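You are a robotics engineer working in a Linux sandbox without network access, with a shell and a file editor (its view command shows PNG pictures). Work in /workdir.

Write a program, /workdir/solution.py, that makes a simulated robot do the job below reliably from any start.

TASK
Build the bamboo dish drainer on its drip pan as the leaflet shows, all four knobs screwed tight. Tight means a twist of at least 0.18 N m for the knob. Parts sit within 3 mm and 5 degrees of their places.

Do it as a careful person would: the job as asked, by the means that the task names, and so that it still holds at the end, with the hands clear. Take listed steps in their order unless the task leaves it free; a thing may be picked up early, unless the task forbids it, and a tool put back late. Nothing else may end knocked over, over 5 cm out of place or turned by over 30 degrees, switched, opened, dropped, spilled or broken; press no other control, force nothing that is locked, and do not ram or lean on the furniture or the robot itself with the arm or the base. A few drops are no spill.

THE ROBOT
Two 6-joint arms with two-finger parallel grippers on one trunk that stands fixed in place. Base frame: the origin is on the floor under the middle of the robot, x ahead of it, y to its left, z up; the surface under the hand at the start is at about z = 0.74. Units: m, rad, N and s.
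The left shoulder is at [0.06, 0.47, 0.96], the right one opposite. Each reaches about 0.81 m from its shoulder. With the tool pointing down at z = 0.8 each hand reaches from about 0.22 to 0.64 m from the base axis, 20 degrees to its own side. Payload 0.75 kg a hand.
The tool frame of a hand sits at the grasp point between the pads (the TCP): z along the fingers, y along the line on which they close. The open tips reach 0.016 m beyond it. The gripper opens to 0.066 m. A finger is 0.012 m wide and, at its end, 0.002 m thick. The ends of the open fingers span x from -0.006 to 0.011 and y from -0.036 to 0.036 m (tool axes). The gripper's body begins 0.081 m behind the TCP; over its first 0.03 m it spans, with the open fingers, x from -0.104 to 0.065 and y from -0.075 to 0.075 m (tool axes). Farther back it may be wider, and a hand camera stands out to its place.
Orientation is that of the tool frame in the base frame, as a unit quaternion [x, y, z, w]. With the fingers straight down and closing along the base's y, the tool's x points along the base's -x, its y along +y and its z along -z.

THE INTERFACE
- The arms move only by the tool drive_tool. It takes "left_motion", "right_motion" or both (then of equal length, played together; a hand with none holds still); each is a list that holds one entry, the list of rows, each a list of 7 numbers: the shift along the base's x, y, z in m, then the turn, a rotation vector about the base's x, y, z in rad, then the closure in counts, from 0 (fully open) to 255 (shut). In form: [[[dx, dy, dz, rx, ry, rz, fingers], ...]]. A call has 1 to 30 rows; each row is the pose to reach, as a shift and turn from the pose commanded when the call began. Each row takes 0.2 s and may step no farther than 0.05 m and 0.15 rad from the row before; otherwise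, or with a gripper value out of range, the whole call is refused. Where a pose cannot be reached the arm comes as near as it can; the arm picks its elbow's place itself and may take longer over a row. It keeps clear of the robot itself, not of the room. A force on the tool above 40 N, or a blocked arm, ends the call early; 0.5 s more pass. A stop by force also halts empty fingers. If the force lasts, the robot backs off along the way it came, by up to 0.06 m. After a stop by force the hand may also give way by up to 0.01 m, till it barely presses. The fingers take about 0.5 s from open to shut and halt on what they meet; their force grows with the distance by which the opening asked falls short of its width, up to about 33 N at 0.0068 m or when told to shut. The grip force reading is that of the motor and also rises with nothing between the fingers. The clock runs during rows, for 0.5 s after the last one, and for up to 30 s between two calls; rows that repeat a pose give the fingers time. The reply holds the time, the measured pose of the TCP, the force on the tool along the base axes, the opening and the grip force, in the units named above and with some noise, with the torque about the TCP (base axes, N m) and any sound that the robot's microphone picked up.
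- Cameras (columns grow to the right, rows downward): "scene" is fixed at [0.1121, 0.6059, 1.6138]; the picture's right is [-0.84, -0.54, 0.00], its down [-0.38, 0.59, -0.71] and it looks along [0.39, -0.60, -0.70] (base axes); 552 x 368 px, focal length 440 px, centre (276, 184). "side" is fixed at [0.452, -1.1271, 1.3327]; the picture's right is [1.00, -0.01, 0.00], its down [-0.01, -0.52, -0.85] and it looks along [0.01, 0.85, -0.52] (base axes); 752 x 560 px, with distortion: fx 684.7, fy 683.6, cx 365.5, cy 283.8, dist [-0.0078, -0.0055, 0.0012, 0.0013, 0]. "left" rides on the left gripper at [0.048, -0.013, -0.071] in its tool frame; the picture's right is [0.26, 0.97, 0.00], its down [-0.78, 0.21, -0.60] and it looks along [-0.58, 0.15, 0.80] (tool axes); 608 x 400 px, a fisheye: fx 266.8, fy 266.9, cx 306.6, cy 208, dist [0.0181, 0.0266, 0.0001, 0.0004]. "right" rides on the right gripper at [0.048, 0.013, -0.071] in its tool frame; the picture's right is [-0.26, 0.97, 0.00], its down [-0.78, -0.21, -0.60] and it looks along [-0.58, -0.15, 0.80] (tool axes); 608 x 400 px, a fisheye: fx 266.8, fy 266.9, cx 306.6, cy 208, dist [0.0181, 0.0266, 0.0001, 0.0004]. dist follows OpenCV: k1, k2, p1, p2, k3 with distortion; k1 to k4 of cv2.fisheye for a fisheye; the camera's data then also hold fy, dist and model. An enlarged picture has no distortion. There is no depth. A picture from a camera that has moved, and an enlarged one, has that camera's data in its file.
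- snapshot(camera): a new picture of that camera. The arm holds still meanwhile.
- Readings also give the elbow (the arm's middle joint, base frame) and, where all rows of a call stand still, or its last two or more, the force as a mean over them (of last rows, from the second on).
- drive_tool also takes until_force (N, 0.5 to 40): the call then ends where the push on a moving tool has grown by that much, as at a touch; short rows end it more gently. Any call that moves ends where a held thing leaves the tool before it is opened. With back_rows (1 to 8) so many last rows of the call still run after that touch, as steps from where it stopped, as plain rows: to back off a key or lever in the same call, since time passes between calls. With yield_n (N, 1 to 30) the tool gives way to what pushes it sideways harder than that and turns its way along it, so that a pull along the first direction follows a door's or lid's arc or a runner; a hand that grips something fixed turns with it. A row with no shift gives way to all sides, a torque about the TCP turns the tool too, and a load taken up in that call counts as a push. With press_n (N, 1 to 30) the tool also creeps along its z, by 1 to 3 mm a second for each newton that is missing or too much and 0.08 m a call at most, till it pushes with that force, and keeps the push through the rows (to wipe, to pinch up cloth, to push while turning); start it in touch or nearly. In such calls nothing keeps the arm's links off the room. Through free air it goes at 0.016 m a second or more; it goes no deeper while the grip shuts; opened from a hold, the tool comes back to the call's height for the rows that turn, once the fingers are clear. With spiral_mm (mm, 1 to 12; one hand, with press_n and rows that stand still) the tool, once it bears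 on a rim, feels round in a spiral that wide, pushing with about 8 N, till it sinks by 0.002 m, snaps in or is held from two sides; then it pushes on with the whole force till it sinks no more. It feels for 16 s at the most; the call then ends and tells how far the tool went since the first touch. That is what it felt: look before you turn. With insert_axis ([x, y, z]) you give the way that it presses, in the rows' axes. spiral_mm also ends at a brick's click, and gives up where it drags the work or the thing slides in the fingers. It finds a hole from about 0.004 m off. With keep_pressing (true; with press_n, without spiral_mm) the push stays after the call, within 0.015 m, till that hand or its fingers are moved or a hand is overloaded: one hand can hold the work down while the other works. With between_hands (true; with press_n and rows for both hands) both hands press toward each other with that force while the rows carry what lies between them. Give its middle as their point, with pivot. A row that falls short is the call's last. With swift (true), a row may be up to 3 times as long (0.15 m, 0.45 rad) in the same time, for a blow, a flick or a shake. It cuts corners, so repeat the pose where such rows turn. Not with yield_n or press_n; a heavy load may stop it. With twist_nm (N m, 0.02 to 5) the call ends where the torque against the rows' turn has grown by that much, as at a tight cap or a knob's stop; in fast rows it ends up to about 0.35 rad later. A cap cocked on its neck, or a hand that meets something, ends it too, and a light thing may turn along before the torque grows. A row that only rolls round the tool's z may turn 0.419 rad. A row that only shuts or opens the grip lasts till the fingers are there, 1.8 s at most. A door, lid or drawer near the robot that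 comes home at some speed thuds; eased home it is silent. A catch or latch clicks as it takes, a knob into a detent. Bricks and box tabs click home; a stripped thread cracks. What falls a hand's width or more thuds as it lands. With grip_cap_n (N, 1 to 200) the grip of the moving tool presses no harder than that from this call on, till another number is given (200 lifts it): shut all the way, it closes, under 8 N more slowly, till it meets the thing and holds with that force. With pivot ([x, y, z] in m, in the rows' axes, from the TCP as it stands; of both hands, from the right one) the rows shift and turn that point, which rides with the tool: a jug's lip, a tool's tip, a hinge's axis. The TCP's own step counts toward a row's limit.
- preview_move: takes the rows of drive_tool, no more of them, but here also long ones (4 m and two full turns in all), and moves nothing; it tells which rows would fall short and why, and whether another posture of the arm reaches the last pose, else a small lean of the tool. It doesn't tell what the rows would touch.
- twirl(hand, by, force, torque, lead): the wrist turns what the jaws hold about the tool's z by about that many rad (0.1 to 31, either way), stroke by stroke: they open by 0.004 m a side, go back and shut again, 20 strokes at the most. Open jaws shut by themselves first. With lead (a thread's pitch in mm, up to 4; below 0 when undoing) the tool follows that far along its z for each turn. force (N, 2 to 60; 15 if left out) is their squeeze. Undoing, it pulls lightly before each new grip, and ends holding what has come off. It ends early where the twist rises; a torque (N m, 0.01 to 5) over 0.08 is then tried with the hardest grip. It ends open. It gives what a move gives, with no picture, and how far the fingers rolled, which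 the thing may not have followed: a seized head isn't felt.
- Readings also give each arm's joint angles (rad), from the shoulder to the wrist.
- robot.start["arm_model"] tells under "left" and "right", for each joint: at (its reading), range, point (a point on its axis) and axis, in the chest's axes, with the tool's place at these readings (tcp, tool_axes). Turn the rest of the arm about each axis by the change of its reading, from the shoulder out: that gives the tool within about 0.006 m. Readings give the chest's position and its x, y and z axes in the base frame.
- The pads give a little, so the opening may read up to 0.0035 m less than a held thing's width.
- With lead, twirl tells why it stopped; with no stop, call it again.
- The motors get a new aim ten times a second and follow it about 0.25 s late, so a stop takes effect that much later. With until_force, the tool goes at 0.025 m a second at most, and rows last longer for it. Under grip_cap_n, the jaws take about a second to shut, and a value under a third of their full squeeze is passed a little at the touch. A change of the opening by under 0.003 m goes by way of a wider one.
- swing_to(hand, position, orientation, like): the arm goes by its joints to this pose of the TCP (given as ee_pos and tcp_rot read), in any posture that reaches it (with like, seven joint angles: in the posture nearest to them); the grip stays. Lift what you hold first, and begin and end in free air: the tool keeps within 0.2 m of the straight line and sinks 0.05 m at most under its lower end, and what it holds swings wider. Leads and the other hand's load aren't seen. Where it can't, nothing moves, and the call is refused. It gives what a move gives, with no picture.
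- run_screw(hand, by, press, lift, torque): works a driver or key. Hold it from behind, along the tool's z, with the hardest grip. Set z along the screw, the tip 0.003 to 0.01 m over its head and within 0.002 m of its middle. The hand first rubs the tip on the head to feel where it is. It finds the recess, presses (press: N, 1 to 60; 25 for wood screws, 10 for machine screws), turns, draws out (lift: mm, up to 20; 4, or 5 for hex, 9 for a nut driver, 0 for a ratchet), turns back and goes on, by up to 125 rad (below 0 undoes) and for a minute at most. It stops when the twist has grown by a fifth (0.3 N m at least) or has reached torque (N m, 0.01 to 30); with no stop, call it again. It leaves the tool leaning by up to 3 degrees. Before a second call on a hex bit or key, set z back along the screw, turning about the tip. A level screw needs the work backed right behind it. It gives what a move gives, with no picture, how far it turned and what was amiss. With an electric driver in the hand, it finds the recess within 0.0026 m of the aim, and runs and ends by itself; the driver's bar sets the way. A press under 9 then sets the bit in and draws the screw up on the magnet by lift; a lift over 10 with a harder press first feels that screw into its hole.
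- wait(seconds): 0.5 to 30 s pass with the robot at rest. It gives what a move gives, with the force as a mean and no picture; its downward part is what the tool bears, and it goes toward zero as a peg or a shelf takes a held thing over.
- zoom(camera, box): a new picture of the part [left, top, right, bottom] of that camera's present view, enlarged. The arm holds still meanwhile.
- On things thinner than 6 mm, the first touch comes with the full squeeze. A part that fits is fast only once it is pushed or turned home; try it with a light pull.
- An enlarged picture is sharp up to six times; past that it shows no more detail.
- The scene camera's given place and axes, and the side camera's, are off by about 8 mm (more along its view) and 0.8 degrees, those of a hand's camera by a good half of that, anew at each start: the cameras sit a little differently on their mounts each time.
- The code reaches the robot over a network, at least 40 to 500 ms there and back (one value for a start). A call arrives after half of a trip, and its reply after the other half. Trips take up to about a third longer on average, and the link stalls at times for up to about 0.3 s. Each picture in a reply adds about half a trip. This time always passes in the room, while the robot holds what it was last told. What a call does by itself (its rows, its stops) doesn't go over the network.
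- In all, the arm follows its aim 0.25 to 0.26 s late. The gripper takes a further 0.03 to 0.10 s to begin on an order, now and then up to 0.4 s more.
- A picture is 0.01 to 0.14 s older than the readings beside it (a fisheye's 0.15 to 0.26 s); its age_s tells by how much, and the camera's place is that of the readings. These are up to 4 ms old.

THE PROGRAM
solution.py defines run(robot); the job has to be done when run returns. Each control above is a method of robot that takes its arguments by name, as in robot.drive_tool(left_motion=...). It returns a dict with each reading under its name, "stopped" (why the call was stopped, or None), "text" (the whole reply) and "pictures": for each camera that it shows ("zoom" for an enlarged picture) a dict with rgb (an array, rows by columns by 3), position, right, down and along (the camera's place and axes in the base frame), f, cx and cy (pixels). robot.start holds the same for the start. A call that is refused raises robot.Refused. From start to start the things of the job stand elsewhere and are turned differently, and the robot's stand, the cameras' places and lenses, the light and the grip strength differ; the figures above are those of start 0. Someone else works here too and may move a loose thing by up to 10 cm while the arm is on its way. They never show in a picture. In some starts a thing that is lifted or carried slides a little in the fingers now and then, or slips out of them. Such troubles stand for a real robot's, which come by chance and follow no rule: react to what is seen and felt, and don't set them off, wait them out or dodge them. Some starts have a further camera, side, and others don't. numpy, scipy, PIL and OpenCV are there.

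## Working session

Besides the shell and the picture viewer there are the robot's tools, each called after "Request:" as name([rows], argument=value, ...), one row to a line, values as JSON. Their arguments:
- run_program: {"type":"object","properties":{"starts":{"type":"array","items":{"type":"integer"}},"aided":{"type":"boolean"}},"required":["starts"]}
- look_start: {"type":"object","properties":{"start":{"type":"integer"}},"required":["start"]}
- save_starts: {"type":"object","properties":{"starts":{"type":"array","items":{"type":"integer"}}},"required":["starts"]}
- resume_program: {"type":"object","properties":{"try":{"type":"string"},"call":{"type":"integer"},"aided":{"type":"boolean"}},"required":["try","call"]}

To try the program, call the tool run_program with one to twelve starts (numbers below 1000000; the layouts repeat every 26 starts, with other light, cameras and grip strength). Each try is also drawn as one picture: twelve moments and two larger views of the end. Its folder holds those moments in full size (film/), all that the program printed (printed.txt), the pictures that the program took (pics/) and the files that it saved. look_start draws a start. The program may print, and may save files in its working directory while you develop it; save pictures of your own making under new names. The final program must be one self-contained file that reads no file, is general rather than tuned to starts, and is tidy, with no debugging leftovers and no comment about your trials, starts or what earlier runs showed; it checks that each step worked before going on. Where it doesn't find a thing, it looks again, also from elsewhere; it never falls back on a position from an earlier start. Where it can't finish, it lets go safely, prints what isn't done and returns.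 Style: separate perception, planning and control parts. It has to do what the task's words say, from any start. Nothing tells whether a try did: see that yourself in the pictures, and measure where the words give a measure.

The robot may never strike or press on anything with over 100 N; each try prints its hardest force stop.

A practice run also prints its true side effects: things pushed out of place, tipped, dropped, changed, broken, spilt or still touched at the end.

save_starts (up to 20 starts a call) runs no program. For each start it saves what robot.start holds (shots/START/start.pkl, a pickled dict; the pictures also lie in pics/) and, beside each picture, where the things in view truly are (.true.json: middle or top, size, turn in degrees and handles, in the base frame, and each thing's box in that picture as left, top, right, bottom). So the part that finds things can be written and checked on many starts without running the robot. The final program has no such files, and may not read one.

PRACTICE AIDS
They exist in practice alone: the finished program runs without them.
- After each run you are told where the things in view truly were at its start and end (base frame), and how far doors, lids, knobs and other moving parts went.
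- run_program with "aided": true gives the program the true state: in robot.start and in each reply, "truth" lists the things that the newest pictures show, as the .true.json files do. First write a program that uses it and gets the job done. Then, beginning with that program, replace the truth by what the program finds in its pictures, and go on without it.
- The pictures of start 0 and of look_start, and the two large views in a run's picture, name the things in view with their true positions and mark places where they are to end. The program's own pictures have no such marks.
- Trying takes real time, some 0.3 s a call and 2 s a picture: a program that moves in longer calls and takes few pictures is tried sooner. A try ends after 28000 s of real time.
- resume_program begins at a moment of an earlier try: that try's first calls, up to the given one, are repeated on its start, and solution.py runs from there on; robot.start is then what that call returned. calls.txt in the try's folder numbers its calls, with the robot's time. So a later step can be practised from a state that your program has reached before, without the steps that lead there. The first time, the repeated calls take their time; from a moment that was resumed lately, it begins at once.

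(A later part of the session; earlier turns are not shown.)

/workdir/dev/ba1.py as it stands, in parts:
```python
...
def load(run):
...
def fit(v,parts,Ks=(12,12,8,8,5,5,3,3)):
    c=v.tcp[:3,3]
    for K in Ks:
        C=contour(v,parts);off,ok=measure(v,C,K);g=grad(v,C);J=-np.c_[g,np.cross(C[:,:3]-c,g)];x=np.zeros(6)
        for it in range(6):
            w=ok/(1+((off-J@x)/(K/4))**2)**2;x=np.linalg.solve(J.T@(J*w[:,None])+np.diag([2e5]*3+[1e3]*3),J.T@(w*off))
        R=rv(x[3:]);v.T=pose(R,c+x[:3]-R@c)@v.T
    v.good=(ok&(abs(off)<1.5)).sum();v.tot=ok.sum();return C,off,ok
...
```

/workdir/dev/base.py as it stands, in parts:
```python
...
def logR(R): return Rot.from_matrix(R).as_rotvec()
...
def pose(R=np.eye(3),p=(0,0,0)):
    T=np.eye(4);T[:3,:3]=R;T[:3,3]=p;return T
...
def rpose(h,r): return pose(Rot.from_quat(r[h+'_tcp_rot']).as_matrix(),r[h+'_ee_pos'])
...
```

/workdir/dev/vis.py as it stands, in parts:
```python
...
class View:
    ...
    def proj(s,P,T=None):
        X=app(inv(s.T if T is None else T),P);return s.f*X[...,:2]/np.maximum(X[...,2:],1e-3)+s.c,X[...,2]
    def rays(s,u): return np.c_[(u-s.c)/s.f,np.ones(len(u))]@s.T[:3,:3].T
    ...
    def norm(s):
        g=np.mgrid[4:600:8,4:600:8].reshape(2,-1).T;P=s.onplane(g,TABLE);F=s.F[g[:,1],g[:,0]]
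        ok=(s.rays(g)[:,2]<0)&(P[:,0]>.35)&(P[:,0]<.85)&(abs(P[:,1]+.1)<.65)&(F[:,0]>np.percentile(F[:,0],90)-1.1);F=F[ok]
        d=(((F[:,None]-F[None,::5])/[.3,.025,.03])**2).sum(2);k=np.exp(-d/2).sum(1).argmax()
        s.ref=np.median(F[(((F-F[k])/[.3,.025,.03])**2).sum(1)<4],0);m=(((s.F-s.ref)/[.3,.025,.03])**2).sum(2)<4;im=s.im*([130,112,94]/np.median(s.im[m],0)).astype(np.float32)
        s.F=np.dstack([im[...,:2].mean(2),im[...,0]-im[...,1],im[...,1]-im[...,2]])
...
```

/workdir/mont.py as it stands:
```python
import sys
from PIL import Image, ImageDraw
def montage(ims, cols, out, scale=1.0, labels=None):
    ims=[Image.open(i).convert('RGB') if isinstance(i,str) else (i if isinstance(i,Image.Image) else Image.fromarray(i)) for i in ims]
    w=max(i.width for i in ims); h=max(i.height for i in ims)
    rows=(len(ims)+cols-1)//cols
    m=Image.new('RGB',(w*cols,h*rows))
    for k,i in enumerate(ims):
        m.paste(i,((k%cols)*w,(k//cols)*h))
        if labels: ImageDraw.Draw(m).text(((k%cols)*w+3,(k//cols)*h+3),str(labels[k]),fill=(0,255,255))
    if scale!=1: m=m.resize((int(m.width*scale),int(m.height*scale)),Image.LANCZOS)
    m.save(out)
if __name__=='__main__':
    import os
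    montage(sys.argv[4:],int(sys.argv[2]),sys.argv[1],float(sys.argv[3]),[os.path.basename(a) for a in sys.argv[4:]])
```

View /workdir/pics/m1.png

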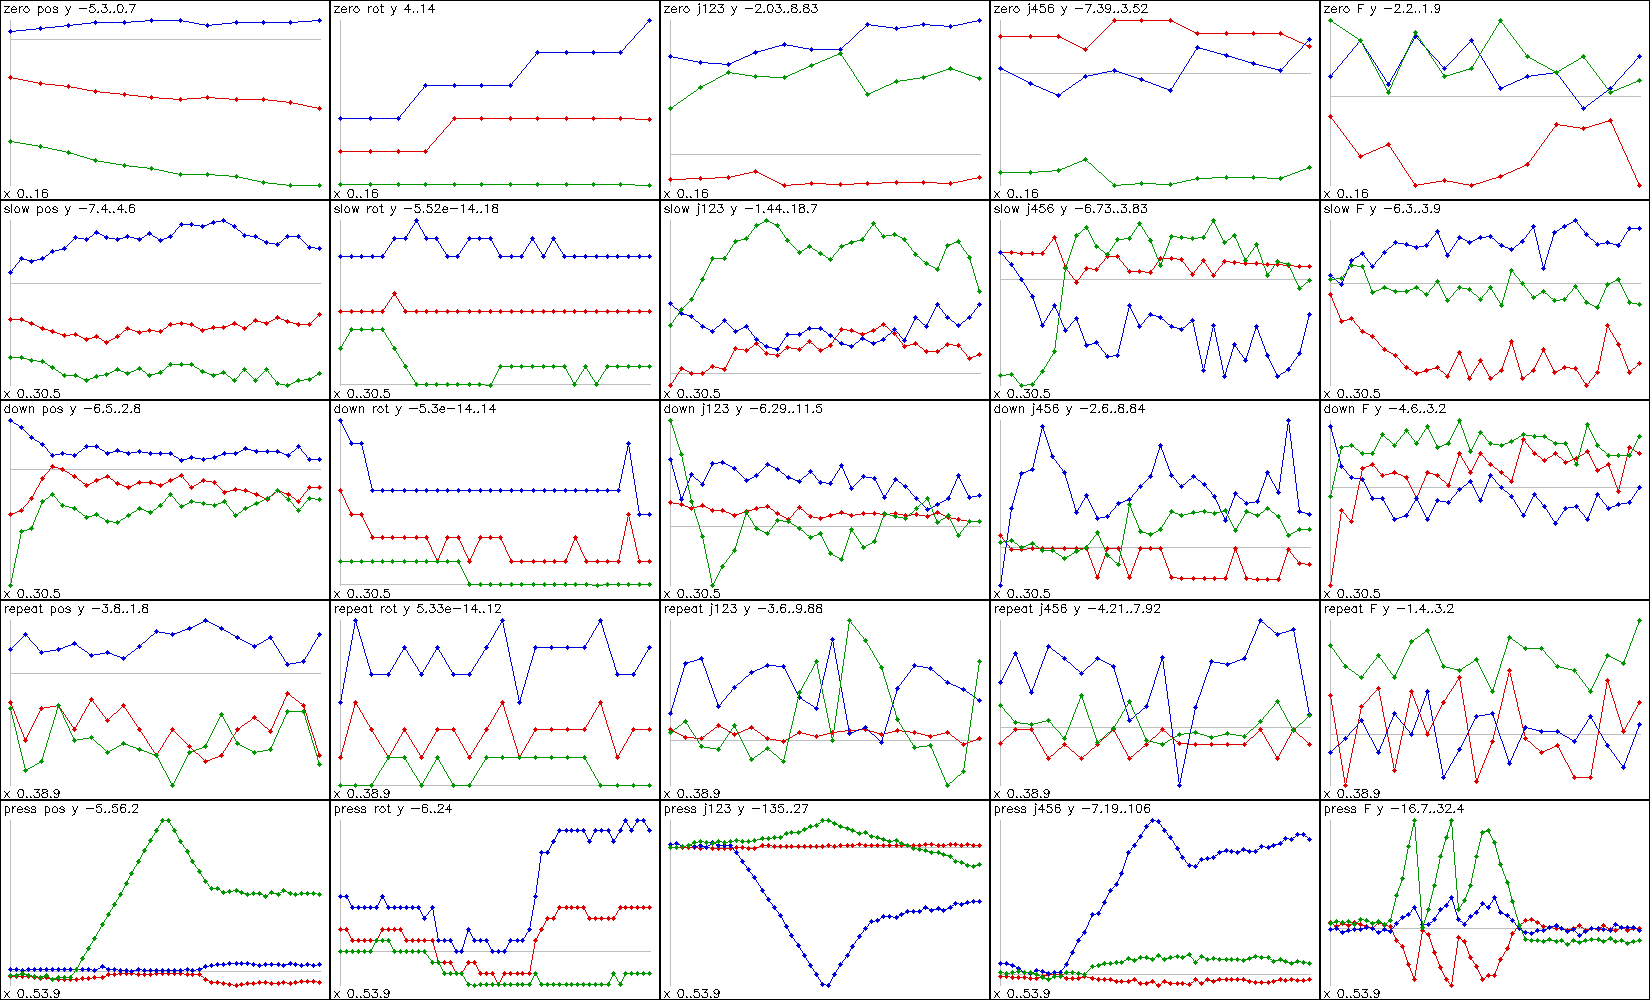

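```bash
cd /workdir
cat > dev/sift1.py <<'EOF'
from ba1 import *
from scipy.optimize import least_squares
import time
for run in sys.argv[1:]:
  parts,VV=load(run);F=pickle.load(open(run+'/fit.pkl','rb'))
  for h in('right','left'):
   for lo in (0,10,20):
    V=[v for v in VV if v.h==h][lo:lo+10];t0=time.time()
    sift=cv2.SIFT_create(700,contrastThreshold=.015)
    for v in V:
        g=np.clip(v.F[...,0],0,255).astype(np.uint8);m=cv2.erode((cv2.blur(g,(9,9))>45).astype(np.uint8),np.ones((13,13)))
        k,v.des=sift.detectAndCompute(g,m);d=v.rays(np.array([p.pt for p in k]));v.d=d/np.linalg.norm(d,axis=1)[:,None]
    M=[]
    for i in range(len(V)):
        for j in range(i):
            for a,b in cv2.BFMatcher().knnMatch(V[i].des,V[j].des,2):
                if a.distance<.72*b.distance: M.append(np.r_[i,j,V[i].d[a.queryIdx],V[j].d[a.trainIdx]])
    M=np.array(M);I=M[:,0].astype(int);J=M[:,1].astype(int)
    Y=np.array([Rz(v.q[0]) for v in V]);c=np.array([v.tcp[:3,3] for v in V]);o=np.array([v.T0[:3,3] for v in V])
    def res(w):
        R=rv(Y@w);O=c+np.einsum('nij,nj->ni',R,o-c);a=np.einsum('nij,nj->ni',R[I],M[:,2:5]);b=np.einsum('nij,nj->ni',R[J],M[:,5:8]);t=O[I]-O[J]
        na=np.cross(t,a);nb=np.cross(t,b);return (na*b).sum(1)/np.sqrt((na**2+nb**2).sum(1))
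    w=np.zeros(3)
    for sc in(.03,.012,.005): w=least_squares(res,w,loss='cauchy',f_scale=sc).x
    E=[]
    for v,R in zip(V,rv(Y@w)):
        f=[f for f in F if np.allclose(f['T0'],v.T0)]
        if f: E.append(np.degrees(logR(f[0]['T'][:3,:3]@(R@v.T0[:3,:3]).T)))
    print(run[-7:],h,len(M),(abs(res(w))<.01).sum(),np.degrees(w).round(1),'err',np.median(E,0).round(2),np.median(np.linalg.norm(E,axis=1)).round(2),round(time.time()-t0,1))
EOF
export OMP_NUM_THREADS=1; python3 dev/sift1.py runs/005_start0 runs/005_start3 runs/005_start21
cat > dev/fing.py <<'EOF'
from ba1 import *
log=pickle.load(open('runs/006_start0/log.pkl','rb'));Z=[]
for n,k,r in log:
    if 'time' in r:last=r
    if n=='zoom': Z.append((k,r['pictures']['zoom'],last))
ims=[]
for k,p,r in [Z[0],Z[6],Z[7],Z[8],Z[9],Z[10]]:
    v=View(p);M=pose(rv([-.0006,.0033,0]),[-.0001,.0014,-.0045])@inv(rpose('right',r))@v.T;v.T=M;g=r['right_finger_gap']/2
    im=(255*(v.rgb/255.)**.45).astype(np.uint8)
    for s in(-1,1):
        for x in(-.006,0,.006):
            u=v.proj([[x,s*g,z] for z in(.016,0,-.02)])[0].astype(int);cv2.polylines(im,[u],False,(0,255,0) if x else (255,0,0))
            for a in u: cv2.circle(im,tuple(a),2,(0,255,255))
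    ims.append(im)
montage(ims,3,'pics/m1.png',.9)
EOF
python3 dev/fing.py
```

```text
_start0 right 1730 903 [ 3.9 -0.5 -2.9] err [-0.22 -0.21  0.23] 0.69 1.1
_start0 right 2606 1377 [ 3.9 -0.1 -2. ] err [ 0.01 -0.64 -0.74] 0.95 1.1
_start0 right 1184 543 [ 3.9 -1.  -3.5] err [-0.19 -0.07  0.81] 0.98 0.8
_start0 left 1649 983 [-0.6  1.1 -1.7] err [-0.56 -0.43  0.41] 0.83 0.8
_start0 left 3191 2119 [-0.9  0.7 -2.3] err [-0.2  -0.14  1.  ] 1.06 0.8
_start0 left 1673 884 [-1.7  1.5 -4.8] err [ 0.12 -1.19  3.59] 3.72 0.8
_start3 right 1838 994 [-1.7 -0.9  3.5] err [ 0.09 -0.64 -0.48] 0.91 0.7
_start3 right 2057 1149 [-1.7 -0.5  2.8] err [ 0.14 -0.96  0.27] 1.13 0.8
_start3 right 937 408 [-2.1 -2.7  1.3] err [-0.31  1.1   1.95] 2.27 0.7
_start3 left 1822 979 [ 1.2 -3.6  1.3] err [1.03 1.27 0.94] 1.82 0.8
_start3 left 3895 2725 [ 0.9 -3.   3.1] err [ 0.86  0.42 -0.76] 1.31 0.8
_start3 left 2072 1046 [ 1.8 -4.8  3.9] err [ 0.93  2.44 -1.72] 3.26 0.7
start21 right 1829 826 [2.8 2.2 2.2] err [ 1.4  -2.05  2.5 ] 3.72 0.9
start21 right 2060 798 [3.1 3.7 4.6] err [ 1.11 -3.63 -0.15] 4.17 1.1
start21 right 1022 338 [2.3 0.1 0.4] err [0.82 0.1  4.19] 4.48 0.8
start21 left 2083 1293 [ 2.3 -0.3 -3.9] err [0.02 0.13 0.97] 1.15 0.8
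start21 left 4114 3010 [ 1.9 -0.5 -3.6] err [0.35 0.02 0.67] 0.79 0.9
start21 left 1880 1047 [ 1.9 -0.4 -3.1] err [0.29 0.05 0.09] 0.53 0.8
```

View /workdir/pics/m1.png

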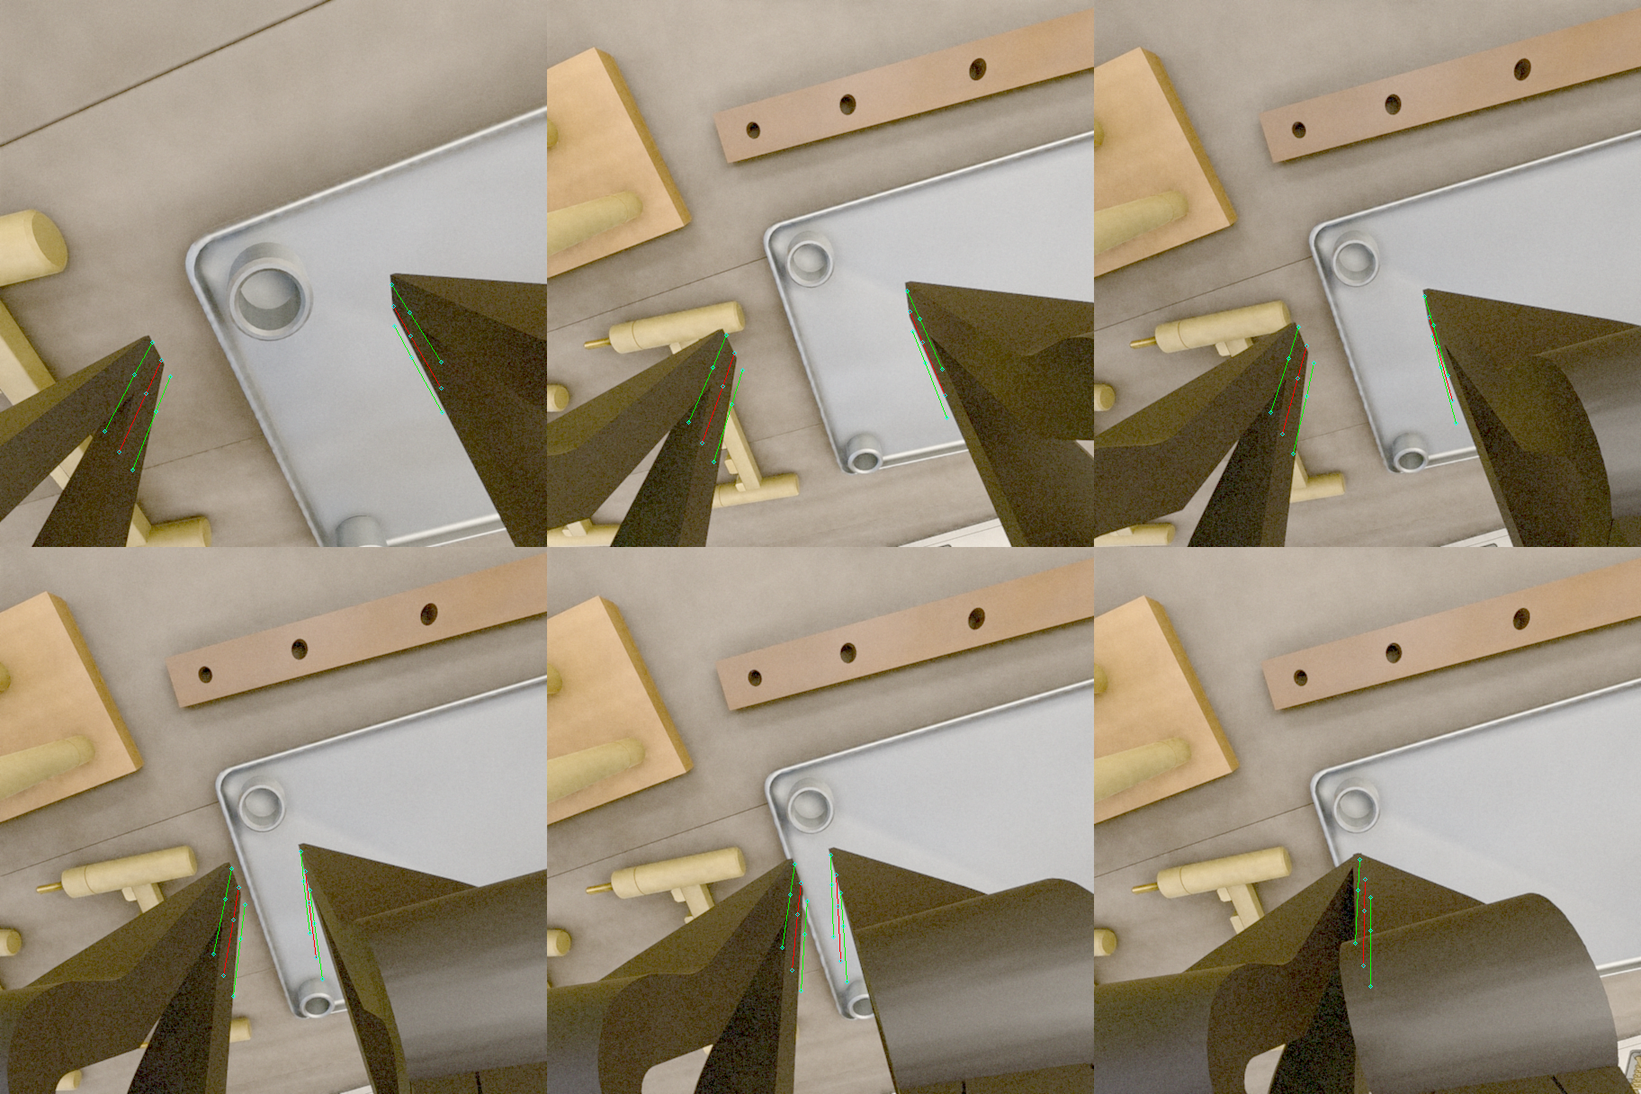

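```bash
cd /workdir; ls; ls dev runs; cat dev/base.py
```

```text
dev
last.sh
layouts.py
mont.py
pics
runs
shots
solution.py
start0
dev:
__pycache__
ba1.py
ba2.py
base.py
chroma.py
dims.pkl
fing.py
kin1.py
kin2.py
plot.py
sift1.py
t1.py
t2.py
t3.py
vis.py

runs:
001_start0
004_start0
005_start0
005_start21
005_start3
006_start0
007_start0
008_start0
008_start21
009_start0
import numpy as np, cv2, pickle, time, os
from scipy.spatial.transform import Rotation as Rot
np.set_printoptions(precision=4,suppress=True,linewidth=170)
SH={'left':np.array([.06,.47,.96]),'right':np.array([.06,-.47,.96])}
def rv(v): return Rot.from_rotvec(v).as_matrix()
def logR(R): return Rot.from_matrix(R).as_rotvec()
def Rx(a): return rv([a,0,0])
def Ry(a): return rv([0,a,0])
def Rz(a): return rv([0,0,a])
def pose(R=np.eye(3),p=(0,0,0)):
    T=np.eye(4);T[:3,:3]=R;T[:3,3]=p;return T
def inv(T): return pose(T[:3,:3].T,-T[:3,:3].T@T[:3,3])
def app(T,p): return np.asarray(p)@T[:3,:3].T+T[:3,3]
DOWN=Ry(np.pi)
TOOL=.1997
def chain(h,q):
    R1=Rz(q[0]);R2=R1@Ry(q[1]);e=SH[h]+R2@[.06,0,.3];R3=R2@Ry(q[2]);w=e+R3@[0,0,.3]
    R4=R3@Rz(q[3]);R5=R4@Ry(q[4]);R6=R5@Rz(q[5])
    return pose(R6,w+R6@[0,0,TOOL]),np.array([SH[h],SH[h],e,w,w,w]),np.array([R1[:,2],R2[:,1],R3[:,1],R4[:,2],R5[:,1],R6[:,2]])
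def fk(h,q): return chain(h,q)[0]
def ik(h,T):
    w=T[:3,3]-TOOL*T[:3,2]-SH[h];a=np.arctan2(w[1],w[0]);r=np.hypot(*w[:2]);d=np.hypot(r,w[2])
    L1=np.hypot(.06,.3);o=np.arctan2(.06,.3)
    c=(d*d-L1*L1-.09)/(2*L1*.3)
    if abs(c)>1: return None
    b=np.arccos(c);s=np.arctan2(r,w[2])-np.arctan2(.3*np.sin(b),L1+.3*np.cos(b))
    M=(Rz(a)@Ry(s+b)).T@T[:3,:3]
    return np.array([a,s-o,b+o,np.arctan2(M[1,2],M[0,2]),np.arccos(np.clip(M[2,2],-1,1)),np.arctan2(M[2,1],-M[2,0])])
def jq(h,r):
    q=np.array(r[h+'_joint angles'])[[0,1,3,4,5,6]]
    return q*([-1,1,1,-1,1,-1] if h=='left' else 1)
def rpose(h,r): return pose(Rot.from_quat(r[h+'_tcp_rot']).as_matrix(),r[h+'_ee_pos'])
def campose(p):
    u,_,v=np.linalg.svd(np.array([p['right'],p['down'],p['along']]).T);return pose(u@v,p['position'])
def toolR(yaw=0,tilt=0,az=0):
    """fingers lean by tilt toward azimuth az"""
    return rv(np.array([np.sin(az),-np.cos(az),0])*tilt)@Rz(yaw)@DOWN
class Bot:
    def __init__(s,robot):
        s.robot=robot;s.last=robot.start;s.log=[('start',{},robot.start)];s.g={'left':0,'right':0};s.n=0
    def call(s,name,**k):
        t=time.time();r=getattr(s.robot,name)(**k);r['real']=time.time()-t;s.n+=1
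        if 'time' in r: s.last=r
        s.log.append((name,k,r));return r
    def T(s,h): return rpose(h,s.last)
    def swing(s,h,p,R):
        q=ik(h,pose(R,p));k={}
        if q is not None:
            q=q*([-1,1,1,-1,1,-1] if h=='left' else 1);k['like']=[float(x) for x in np.insert(q,2,0)]
        return s.call('swing_to',hand=h,position=[float(x) for x in p],orientation=[float(x) for x in Rot.from_matrix(R).as_quat()],**k)
    def rows(s,h,rows,**k):
        rows=[[float(x) for x in r[:6]]+[int(r[6]) if len(r)>6 else s.g[h]] for r in rows];s.g[h]=rows[-1][6]
        return s.call('drive_tool',**{h+'_motion':[rows]},**k)
    def shift(s,h,d,w=(0,0,0),step=.03,hold=0,**k):
        v=np.r_[d,w];n=int(max(1,np.ceil(np.linalg.norm(d)/step),np.ceil(np.linalg.norm(w)/.12)))
        return s.rows(h,[v*min(1,(i+1)/n) for i in range(n+hold)],**k)
    def go(s,h,p,R=None,**k):
        T=s.T(h);return s.shift(h,np.array(p)-T[:3,3],np.zeros(3) if R is None else logR(R@T[:3,:3].T),**k)
    def grip(s,h,g,n=2,**k): return s.rows(h,[[0]*6+[g]]*n,**k)
    def zoom(s,c,box): return s.call('zoom',camera=c,box=[int(b) for b in box])
    def snap(s,c): return s.call('snapshot',camera=c)
    def zoomat(s,c,P,half):
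        p=s.robot.start['pictures'][c];x=app(inv(campose(p)),P);u=p['f']*x[:2]/x[2]+[p['cx'],p['cy']];r=p['f']*half/x[2]
        return s.zoom(c,[u[0]-r,u[1]-r*.7,u[0]+r,u[1]+r*.7])
    def show(s,h,tag=''):
        r=s.last;ex=[l for l in r['text'].split('\n') if not l.startswith(('left_','right_','chest','time','left joints','right joints'))]
        print(s.n,tag,r['time'],r[h+'_ee_pos'],r[h+'_tcp_rot'],r[h+'_force'],r[h+'_torque'],r[h+'_finger_gap'],r[h+'_grasp_force'],r['stopped'],ex)
    def save(s): pickle.dump(s.log,open('log.pkl','wb'))
def fish(p,x):
    r=np.hypot(x[0],x[1]);t=np.arctan2(r,x[2]);k=p['dist'];d=t*(1+k[0]*t**2+k[1]*t**4+k[2]*t**6+k[3]*t**8)
    return np.array([p['f']*d*x[0]/r+p['cx'],p['fy']*d*x[1]/r+p['cy']])
def handzoom(b,h,P,half):
    s=b.robot.start;p=s['pictures'][h];C=b.T(h)@inv(rpose(h,s))@campose(p);x=app(inv(C),P);u=fish(p,x);r=p['f']*half/np.linalg.norm(x)
    return b.zoom(h,[max(0,u[0]-r),max(0,u[1]-r),min(608,u[0]+r),min(400,u[1]+r)])
def jac(h,q):
    T,P,A=chain(h,q);return np.vstack([np.cross(A,T[:3,3]-P).T,A.T])
class JBot(Bot):
    def __init__(s,robot): super().__init__(robot);s.qc={}
    def swingq(s,h,q):
        T=fk(h,q);s.swing(h,T[:3,3],T[:3,:3]);s.qc[h]=np.array(q)
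    def qrows(s,h,Q,g=None,**k):
        T0=fk(h,s.qc[h]);rows=[]
        for q in Q:
            T=fk(h,q);rows.append(np.r_[T[:3,3]-T0[:3,3],logR(T[:3,:3]@T0[:3,:3].T),s.g[h] if g is None else g])
        r=s.rows(h,rows,**k);s.qc[h]=np.array(Q[-1]);r['qc']=s.qc[h];return r
    def q(s,h): return ik(h,s.T(h))
```

```bash
cd /workdir; cat dev/vis.py; cat dev/ba1.py; cat solution.py
```

```text
from base import *
from scipy.spatial import ConvexHull
from scipy.ndimage import gaussian_filter1d
TABLE=.74
MATS=['table','bamboo','rail','knob','block','steel','hole','finger']
MU=np.array([[110,18,18],[140,32,56],[100,46,31],[55,24,16],[140,55,50],[120,1,1],[35,20,14],[20,3,5]],float)
class Solid:
    def __init__(s,V,mat):
        s.V=V=np.array(V,float);s.mat=MATS.index(mat);h=ConvexHull(V);eq=h.equations;E=[];N=[]
        for i,(tri,nb) in enumerate(zip(h.simplices,h.neighbors)):
            for k,j in enumerate(nb):
                if j>i and eq[i,:3]@eq[j,:3]<1-1e-7: E.append(np.delete(tri,k));N.append([eq[i],eq[j]])
        s.E=np.array(E);s.N=np.array(N);s.planes=eq[np.unique(eq.round(6),axis=0,return_index=True)[1]]
def box(x,y,z): return [(a,b,c) for a in x for b in y for c in z]
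def lathe(x,y,prof,n=32):
    a=np.arange(n)*2*np.pi/n;k=2/(1+np.cos(np.pi/n))
    return [(x+k*r*np.cos(t),y+k*r*np.sin(t),z) for r,z in prof for t in a]
def rrect(levels):
    V=[]
    for hx,hy,r,z in levels:
        for k,(sx,sy) in enumerate(((1,1),(-1,1),(-1,-1),(1,-1))):
            for t in (k+np.linspace(0,1,5))*np.pi/2: V.append((sx*(hx-r)+r*np.cos(t),sy*(hy-r)+r*np.sin(t),z))
    return V
D=dict(span=.085,post=.088,stud=.003,bar0=.032,bar1=.046,tooth=.054,bary=.006,pitch=.028,notch=.0065,
       sock=.118,rim=.012,panr=.014,panin=.002,pantop=.0005,hole=.118,holer=.0035,pegr=.004,p3=.068,p4=.05,knobr=.014,knobh=.016,knobt=.019,knobq=.012,
       bx=.088,by=.041,bz=.022,tip=.003,cone=.014,postr=.01,slatw=.006,railw=.011,pr=.0065,sl=.133,rl=.133)
def verts(name,D):
    d=type('d',(),D);S=[]
    if name=='end frame':
        for s in(-1,1):
            S+=[(lathe(s*d.span,0,[(d.postr,0),(d.postr,d.post)]),'bamboo'),(lathe(s*d.span,0,[(d.stud,d.post),(d.stud,.113)],16),'bamboo')]
        S.append((box((-.076,.076),(-d.bary,d.bary),(d.bar0,d.bar1)),'bamboo'))
        for k in range(-3,3):
            a=max(k*d.pitch+d.notch,-.076);b=min((k+1)*d.pitch-d.notch,.076)
            S.append((box((a,b),(-d.bary,d.bary),(d.bar1,d.tooth-.0015))+box((a+.0015,b-.0015),(-d.bary,d.bary),(d.tooth,)),'bamboo'))
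    elif name=='slat': S=[(box((-d.sl,d.sl),(-d.slatw,d.slatw),(0,.016)),'bamboo')]
    elif 'rail' in name:
        S=[(box((-d.rl,d.rl),(-d.railw,d.railw),(0,.014)),'rail')]
        xs=np.array([-1,0,1])*d.p3 if 'three' in name else np.array([-1.5,-.5,.5,1.5])*d.p4
        S+=[(lathe(x,0,[(r,.0139),(r,.01402)],20),'hole') for x,r in [(x,d.pegr) for x in xs]+[(d.hole,d.holer),(-d.hole,d.holer)]]
    elif name=='drip pan':
        S=[(rrect([(.14-d.panin,.11-d.panin,d.panr-d.panin,0),(.14-d.pantop,.11-d.pantop,d.panr,d.rim)]),'steel')]
        for x in(-d.sock,d.sock):
            for y in(-d.span,d.span): S.append((lathe(x,y,[(.015,.003),(.015,.0245),(.0135,.026)]),'steel'))
    elif name=='knob': S=[(lathe(0,0,[(d.knobr,0),(d.knobr,d.knobh),(d.knobq,d.knobt)]),'knob')]
    elif 'peg' in name:
        L=.113 if 'long' in name else .078
        S=[(lathe(0,0,[(d.pr,.012),(d.pr,L-d.cone),(d.tip,L)],24),'bamboo')]
    elif name=='block': S=[(box((-d.bx,d.bx),(-d.by,d.by),(0,d.bz)),'block')]
    return S
class Part:
    def __init__(s,name,T): s.name=name;s.T=T;s.build()
    def build(s): s.solids=[Solid(*v) for v in verts(s.name,D)]
class View:
    def __init__(s,p):
        s.rgb=p['rgb'];s.f=p['f'];s.c=np.array([p['cx'],p['cy']])-.5;s.T=campose(p);s.T0=s.T.copy()
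        s.im=cv2.GaussianBlur(s.rgb.astype(np.float32),(0,0),.7);L=np.log(s.im+4)
        s.F=np.dstack([L[...,:2].mean(2),L[...,0]-L[...,1],L[...,1]-L[...,2]])
    def proj(s,P,T=None):
        X=app(inv(s.T if T is None else T),P);return s.f*X[...,:2]/np.maximum(X[...,2:],1e-3)+s.c,X[...,2]
    def rays(s,u): return np.c_[(u-s.c)/s.f,np.ones(len(u))]@s.T[:3,:3].T
    def onplane(s,u,z): d=s.rays(u);return s.T[:3,3]+d*((z-s.T[2,3])/d[:,2:])
    def norm(s):
        g=np.mgrid[4:600:8,4:600:8].reshape(2,-1).T;P=s.onplane(g,TABLE);F=s.F[g[:,1],g[:,0]]
        ok=(s.rays(g)[:,2]<0)&(P[:,0]>.35)&(P[:,0]<.85)&(abs(P[:,1]+.1)<.65)&(F[:,0]>np.percentile(F[:,0],90)-1.1);F=F[ok]
        d=(((F[:,None]-F[None,::5])/[.3,.025,.03])**2).sum(2);k=np.exp(-d/2).sum(1).argmax()
        s.ref=np.median(F[(((F-F[k])/[.3,.025,.03])**2).sum(1)<4],0);m=(((s.F-s.ref)/[.3,.025,.03])**2).sum(2)<4;im=s.im*([130,112,94]/np.median(s.im[m],0)).astype(np.float32)
        s.F=np.dstack([im[...,:2].mean(2),im[...,0]-im[...,1],im[...,1]-im[...,2]])
def cast(parts,o,d):
    best=np.full(len(d),np.inf);mat=np.zeros(len(d),int)
    for p in parts:
        Ti=inv(p.T);ol=app(Ti,o);dl=d@Ti[:3,:3].T
        for s in p.solids:
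            with np.errstate(all='ignore'):
                a=(s.V.min(0)-ol)/dl;b=(s.V.max(0)-ol)/dl
                k=np.flatnonzero(np.minimum(a,b).max(1)<=np.maximum(a,b).min(1))
                if not len(k): continue
                den=dl[k]@s.planes[:,:3].T;t=-(s.planes[:,:3]@ol+s.planes[:,3])/den
            t0=np.where(den<0,t,-np.inf).max(1);t1=np.where(den>0,t,np.inf).min(1)
            hit=(t0<t1)&(t0>0)&(t0<best[k]);best[k[hit]]=t0[hit];mat[k[hit]]=s.mat
    return best,mat
def contour(v,parts,step=5):
    out=[];o=v.T[:3,3];H,W=v.rgb.shape[:2]
    for pi,p in enumerate(parts):
        e=app(inv(p.T),o)
        for si,s in enumerate(p.solids):
            side=s.N[...,:3]@e+s.N[...,3];E=s.E[side[:,0]*side[:,1]<0]
            if not len(E): continue
            Vw=app(p.T,s.V);A=Vw[E[:,0]];B=Vw[E[:,1]];a=A-o;b=B-o
            ang=np.linalg.norm(a/np.linalg.norm(a,axis=1)[:,None]-b/np.linalg.norm(b,axis=1)[:,None],axis=1)*v.f/step
            cum=np.r_[0,np.cumsum(ang)];x=np.arange(.5,cum[-1]);k=np.searchsorted(cum,x)-1;t=(x-cum[k])/ang[k]
            P=A[k]+(B-A)[k]*t[:,None];u,z=v.proj(P)
            m=np.cross(a,b);m*=-np.sign(m@(Vw.mean(0)-o))[:,None];n=(m@v.T[:3,:3])[k,:2];n/=np.linalg.norm(n,axis=1)[:,None]
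            ok=(z>.02)&(u>3).all(1)&(u<[W-4,H-4]).all(1)
            out.append(np.c_[P,u,n,z,np.full((len(k),3),[pi,si,s.mat]),E[k],t][ok])
    C=np.vstack(out);u=C[:,3:5];n=C[:,5:7]
    ti,mi=cast(parts,o,v.rays(u-1.5*n));to,mo=cast(parts,o,v.rays(u+2.5*n))
    ok=(mi==C[:,10])&(ti>C[:,7]-.012)&(mo!=mi)&(to>C[:,7]-.006)
    return np.c_[C,mo][ok]
def samp(im,U): return cv2.remap(im,U[...,0].astype(np.float32),U[...,1].astype(np.float32),cv2.INTER_LINEAR,borderMode=cv2.BORDER_REPLICATE)
def measure(v,C,K):
    u=C[:,3:5];n=C[:,5:7];t=n[:,::-1]*[1,-1];s=np.arange(-K-4,K+5.)
    U=u[:,None]+s[None,:,None]*n[:,None]
    F=sum(samp(v.F,U+k*t[:,None]) for k in(-1.5,0,1.5))/3
    mi=MU[C[:,10].astype(int)][:,None];mo=MU[C[:,14].astype(int)][:,None]
    w=np.array([40,7,8]);d=(mi-mo)/w**2;y=(F*d).sum(2)/((mi-mo)*d).sum(2)
    fin=(F[:,1:-7]+F[:,2:-6])/2;fout=(F[:,6:-2]+F[:,7:-1])/2
    step=(y[:,1:-7]+y[:,2:-6]-y[:,6:-2]-y[:,7:-1])/2
    G=y[:,:-2]-y[:,2:];g=G[:,3:-3];gl=G[:,2:-4];gr=G[:,4:-2]
    like=np.exp(-.5*(((fin-mi)/[90,22,25])**2).sum(2))
    dark=lambda f:(f[...,0]<40)&(f[...,1]<9)
    sc=np.clip(step,0,.8)*like*((g>=gl)&(g>gr))*np.exp(-.5*(s[4:-4]/K)**2)*~dark(fout)*~dark(fin)
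    k=sc.argmax(1);r=np.arange(len(k));off=s[4:-4][k]+.5*(gl-gr)[r,k]/np.minimum((gl-2*g+gr)[r,k],-1e-6)
    return off,sc[r,k]>.2
def grad(v,C):
    """d(pixel offset along normal)/d(world point)"""
    n=C[:,5:7];x=(C[:,3:5]-v.c)/v.f
    return (np.c_[n,-(n*x).sum(1)]*v.f/C[:,7:8])@v.T[:3,:3].T
def draw(v,C,off=None,ok=None,sc=1):
    im=cv2.resize(v.rgb,None,fx=sc,fy=sc)
    for i,c in enumerate(C):
        col=(0,255,255) if off is None else ((0,255,0) if ok[i] and abs(off[i])<1.5 else (255,0,0))
        cv2.circle(im,tuple(np.round(((c[3:5]+.5)*sc-.5)*16).astype(int)),12,col,-1,cv2.LINE_AA,4)
    return im
def truth_parts(tr):
    P=[]
    for t in tr:
        R=Rz(np.radians(t['yaw']));c=np.array(t['centre'])
        if t['name']=='end frame': R=R@np.array([[0,0,1],[1,0,0],[0,1,0]]);p=c-R[:,2]*.0565
        else: p=np.r_[c[:2],t['foot_top_z'][0]]
        P.append(Part(t['name'],pose(R,p)))
    lp=[p for p in P if p.name=='long peg']
    if lp:
        c=np.mean([p.T[:3,3] for p in lp],0)-lp[0].T[:3,1]*.021;c[2]=TABLE;P.append(Part('block',pose(lp[0].T[:3,:3],c)))
    return P
import sys;sys.path[:0]=['/workdir/dev','/workdir']
from vis import *
from mont import montage
def load(run):
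    log=pickle.load(open(run+'/log.pkl','rb'));parts=truth_parts(log[0][2]['truth']);V=[]
    for n,k,r in log:
        if 'time' in r: last=r
        if n=='zoom' and k['camera'] in SH:
            v=View(r['pictures']['zoom']);v.h=k['camera'];v.q=jq(v.h,last);v.tcp=rpose(v.h,last);v.r={k:x for k,x in last.items() if k.startswith(v.h)}
            try: v.norm();V.append(v)
            except Exception as e: print('skip',e)
    return parts,V
def coarse(v,parts):
    C=contour(v,parts,4);P=C[:,:3];g=grad(v,C);g/=(g*g).sum(1)[:,None]
    d=(MU[C[:,10].astype(int)]-MU[C[:,14].astype(int)])/np.array([1e3,7,8])**2;d/=np.linalg.norm(d,axis=1)[:,None]
    F=((v.F-MU[0])*(v.F[...,:1]>45)).astype(np.float32);c=v.tcp[:3,3];best=np.zeros(3)
    for sig,st,n in((3,1.1,6),(1.5,.5,2)):
        Fb=cv2.GaussianBlur(F,(0,0),sig);G=best+np.radians(st)*np.mgrid[-n:n+1,-n:n+1,-n:n+1].reshape(3,-1).T;S=[]
        Q=np.stack([P-g*sig*1.2,P+g*sig*1.2])
        for w,R in zip(G,rv(G)):
            x=samp(Fb,v.proj(Q,pose(R,c-R@c)@v.T0)[0]);S.append(((x[0]-x[1])*d).sum())
        best=G[np.argmax(S)]
    R=rv(best);v.T=pose(R,c-R@c)@v.T0
def fit(v,parts,Ks=(12,12,8,8,5,5,3,3)):
    c=v.tcp[:3,3]
    for K in Ks:
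        C=contour(v,parts);off,ok=measure(v,C,K);g=grad(v,C);J=-np.c_[g,np.cross(C[:,:3]-c,g)];x=np.zeros(6)
        for it in range(6):
            w=ok/(1+((off-J@x)/(K/4))**2)**2;x=np.linalg.solve(J.T@(J*w[:,None])+np.diag([2e5]*3+[1e3]*3),J.T@(w*off))
        R=rv(x[3:]);v.T=pose(R,c+x[:3]-R@c)@v.T
    v.good=(ok&(abs(off)<1.5)).sum();v.tot=ok.sum();return C,off,ok
if __name__=='__main__':
    run=sys.argv[1];parts,V=load(run);ims=[]
    for i,v in enumerate(V):
        try: coarse(v,parts);r=fit(v,parts)
        except Exception as e: print(i,e);v.good=0;v.tot=1;continue
        E=v.T@inv(v.T0);c=v.tcp[:3,3]
        if i%3==0: print(i,v.h,v.good,v.tot,(1000*(app(E,c)-c)).round(1),np.degrees(logR(E[:3,:3])).round(1))
        ims.append(draw(v,*r))
    pickle.dump([(v.T,v.good,v.tot) for v in V],open(run+'/fit.pkl','wb'))
    montage(ims[::10],3,'pics/m1.png',.9)
import sys; sys.path.insert(0,'/workdir/dev')
from base import *
def run(robot):
    b=JBot(robot);h='right';out={};rng=np.random.default_rng(1)
    def rec(name):
        T=b.T(h);C=fk(h,b.qc[h]);r=b.last
        out.setdefault(name,[]).append(np.r_[r['time'],(T[:3,3]-C[:3,3])*1e3,logR(T[:3,:3]@C[:3,:3].T)*1e3,(b.q(h)-b.qc[h])*1e3,r[h+'_force'],r[h+'_torque'],T[:3,3],b.q(h)])
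    try:
        P=lambda x,y,z:ik(h,pose(toolR(0),[x,y,z]))
        q0=P(.47,-.65,.9);b.swingq(h,P(.47,-.65,.98));b.swingq(h,q0)
        for i in range(12): b.qrows(h,[q0]*3,g=255);rec('zero')
        for i in range(30): b.qrows(h,[P(.47,-.65-.001*i,.9)]);rec('slow')
        for i in range(30): b.qrows(h,[P(.47,-.68,.9-.003*i)]);rec('down')
        for i in range(20): b.qrows(h,[P(.47,-.68,.81+d) for d in (.01,.02,.015,.01,.005,0)]);rec('repeat')
        for z in np.r_[.8:.70:-.004,.70:.8:.004]: b.qrows(h,[P(.47,-.68,z)]);rec('press')
    finally: pickle.dump(out,open('out.pkl','wb'))
```

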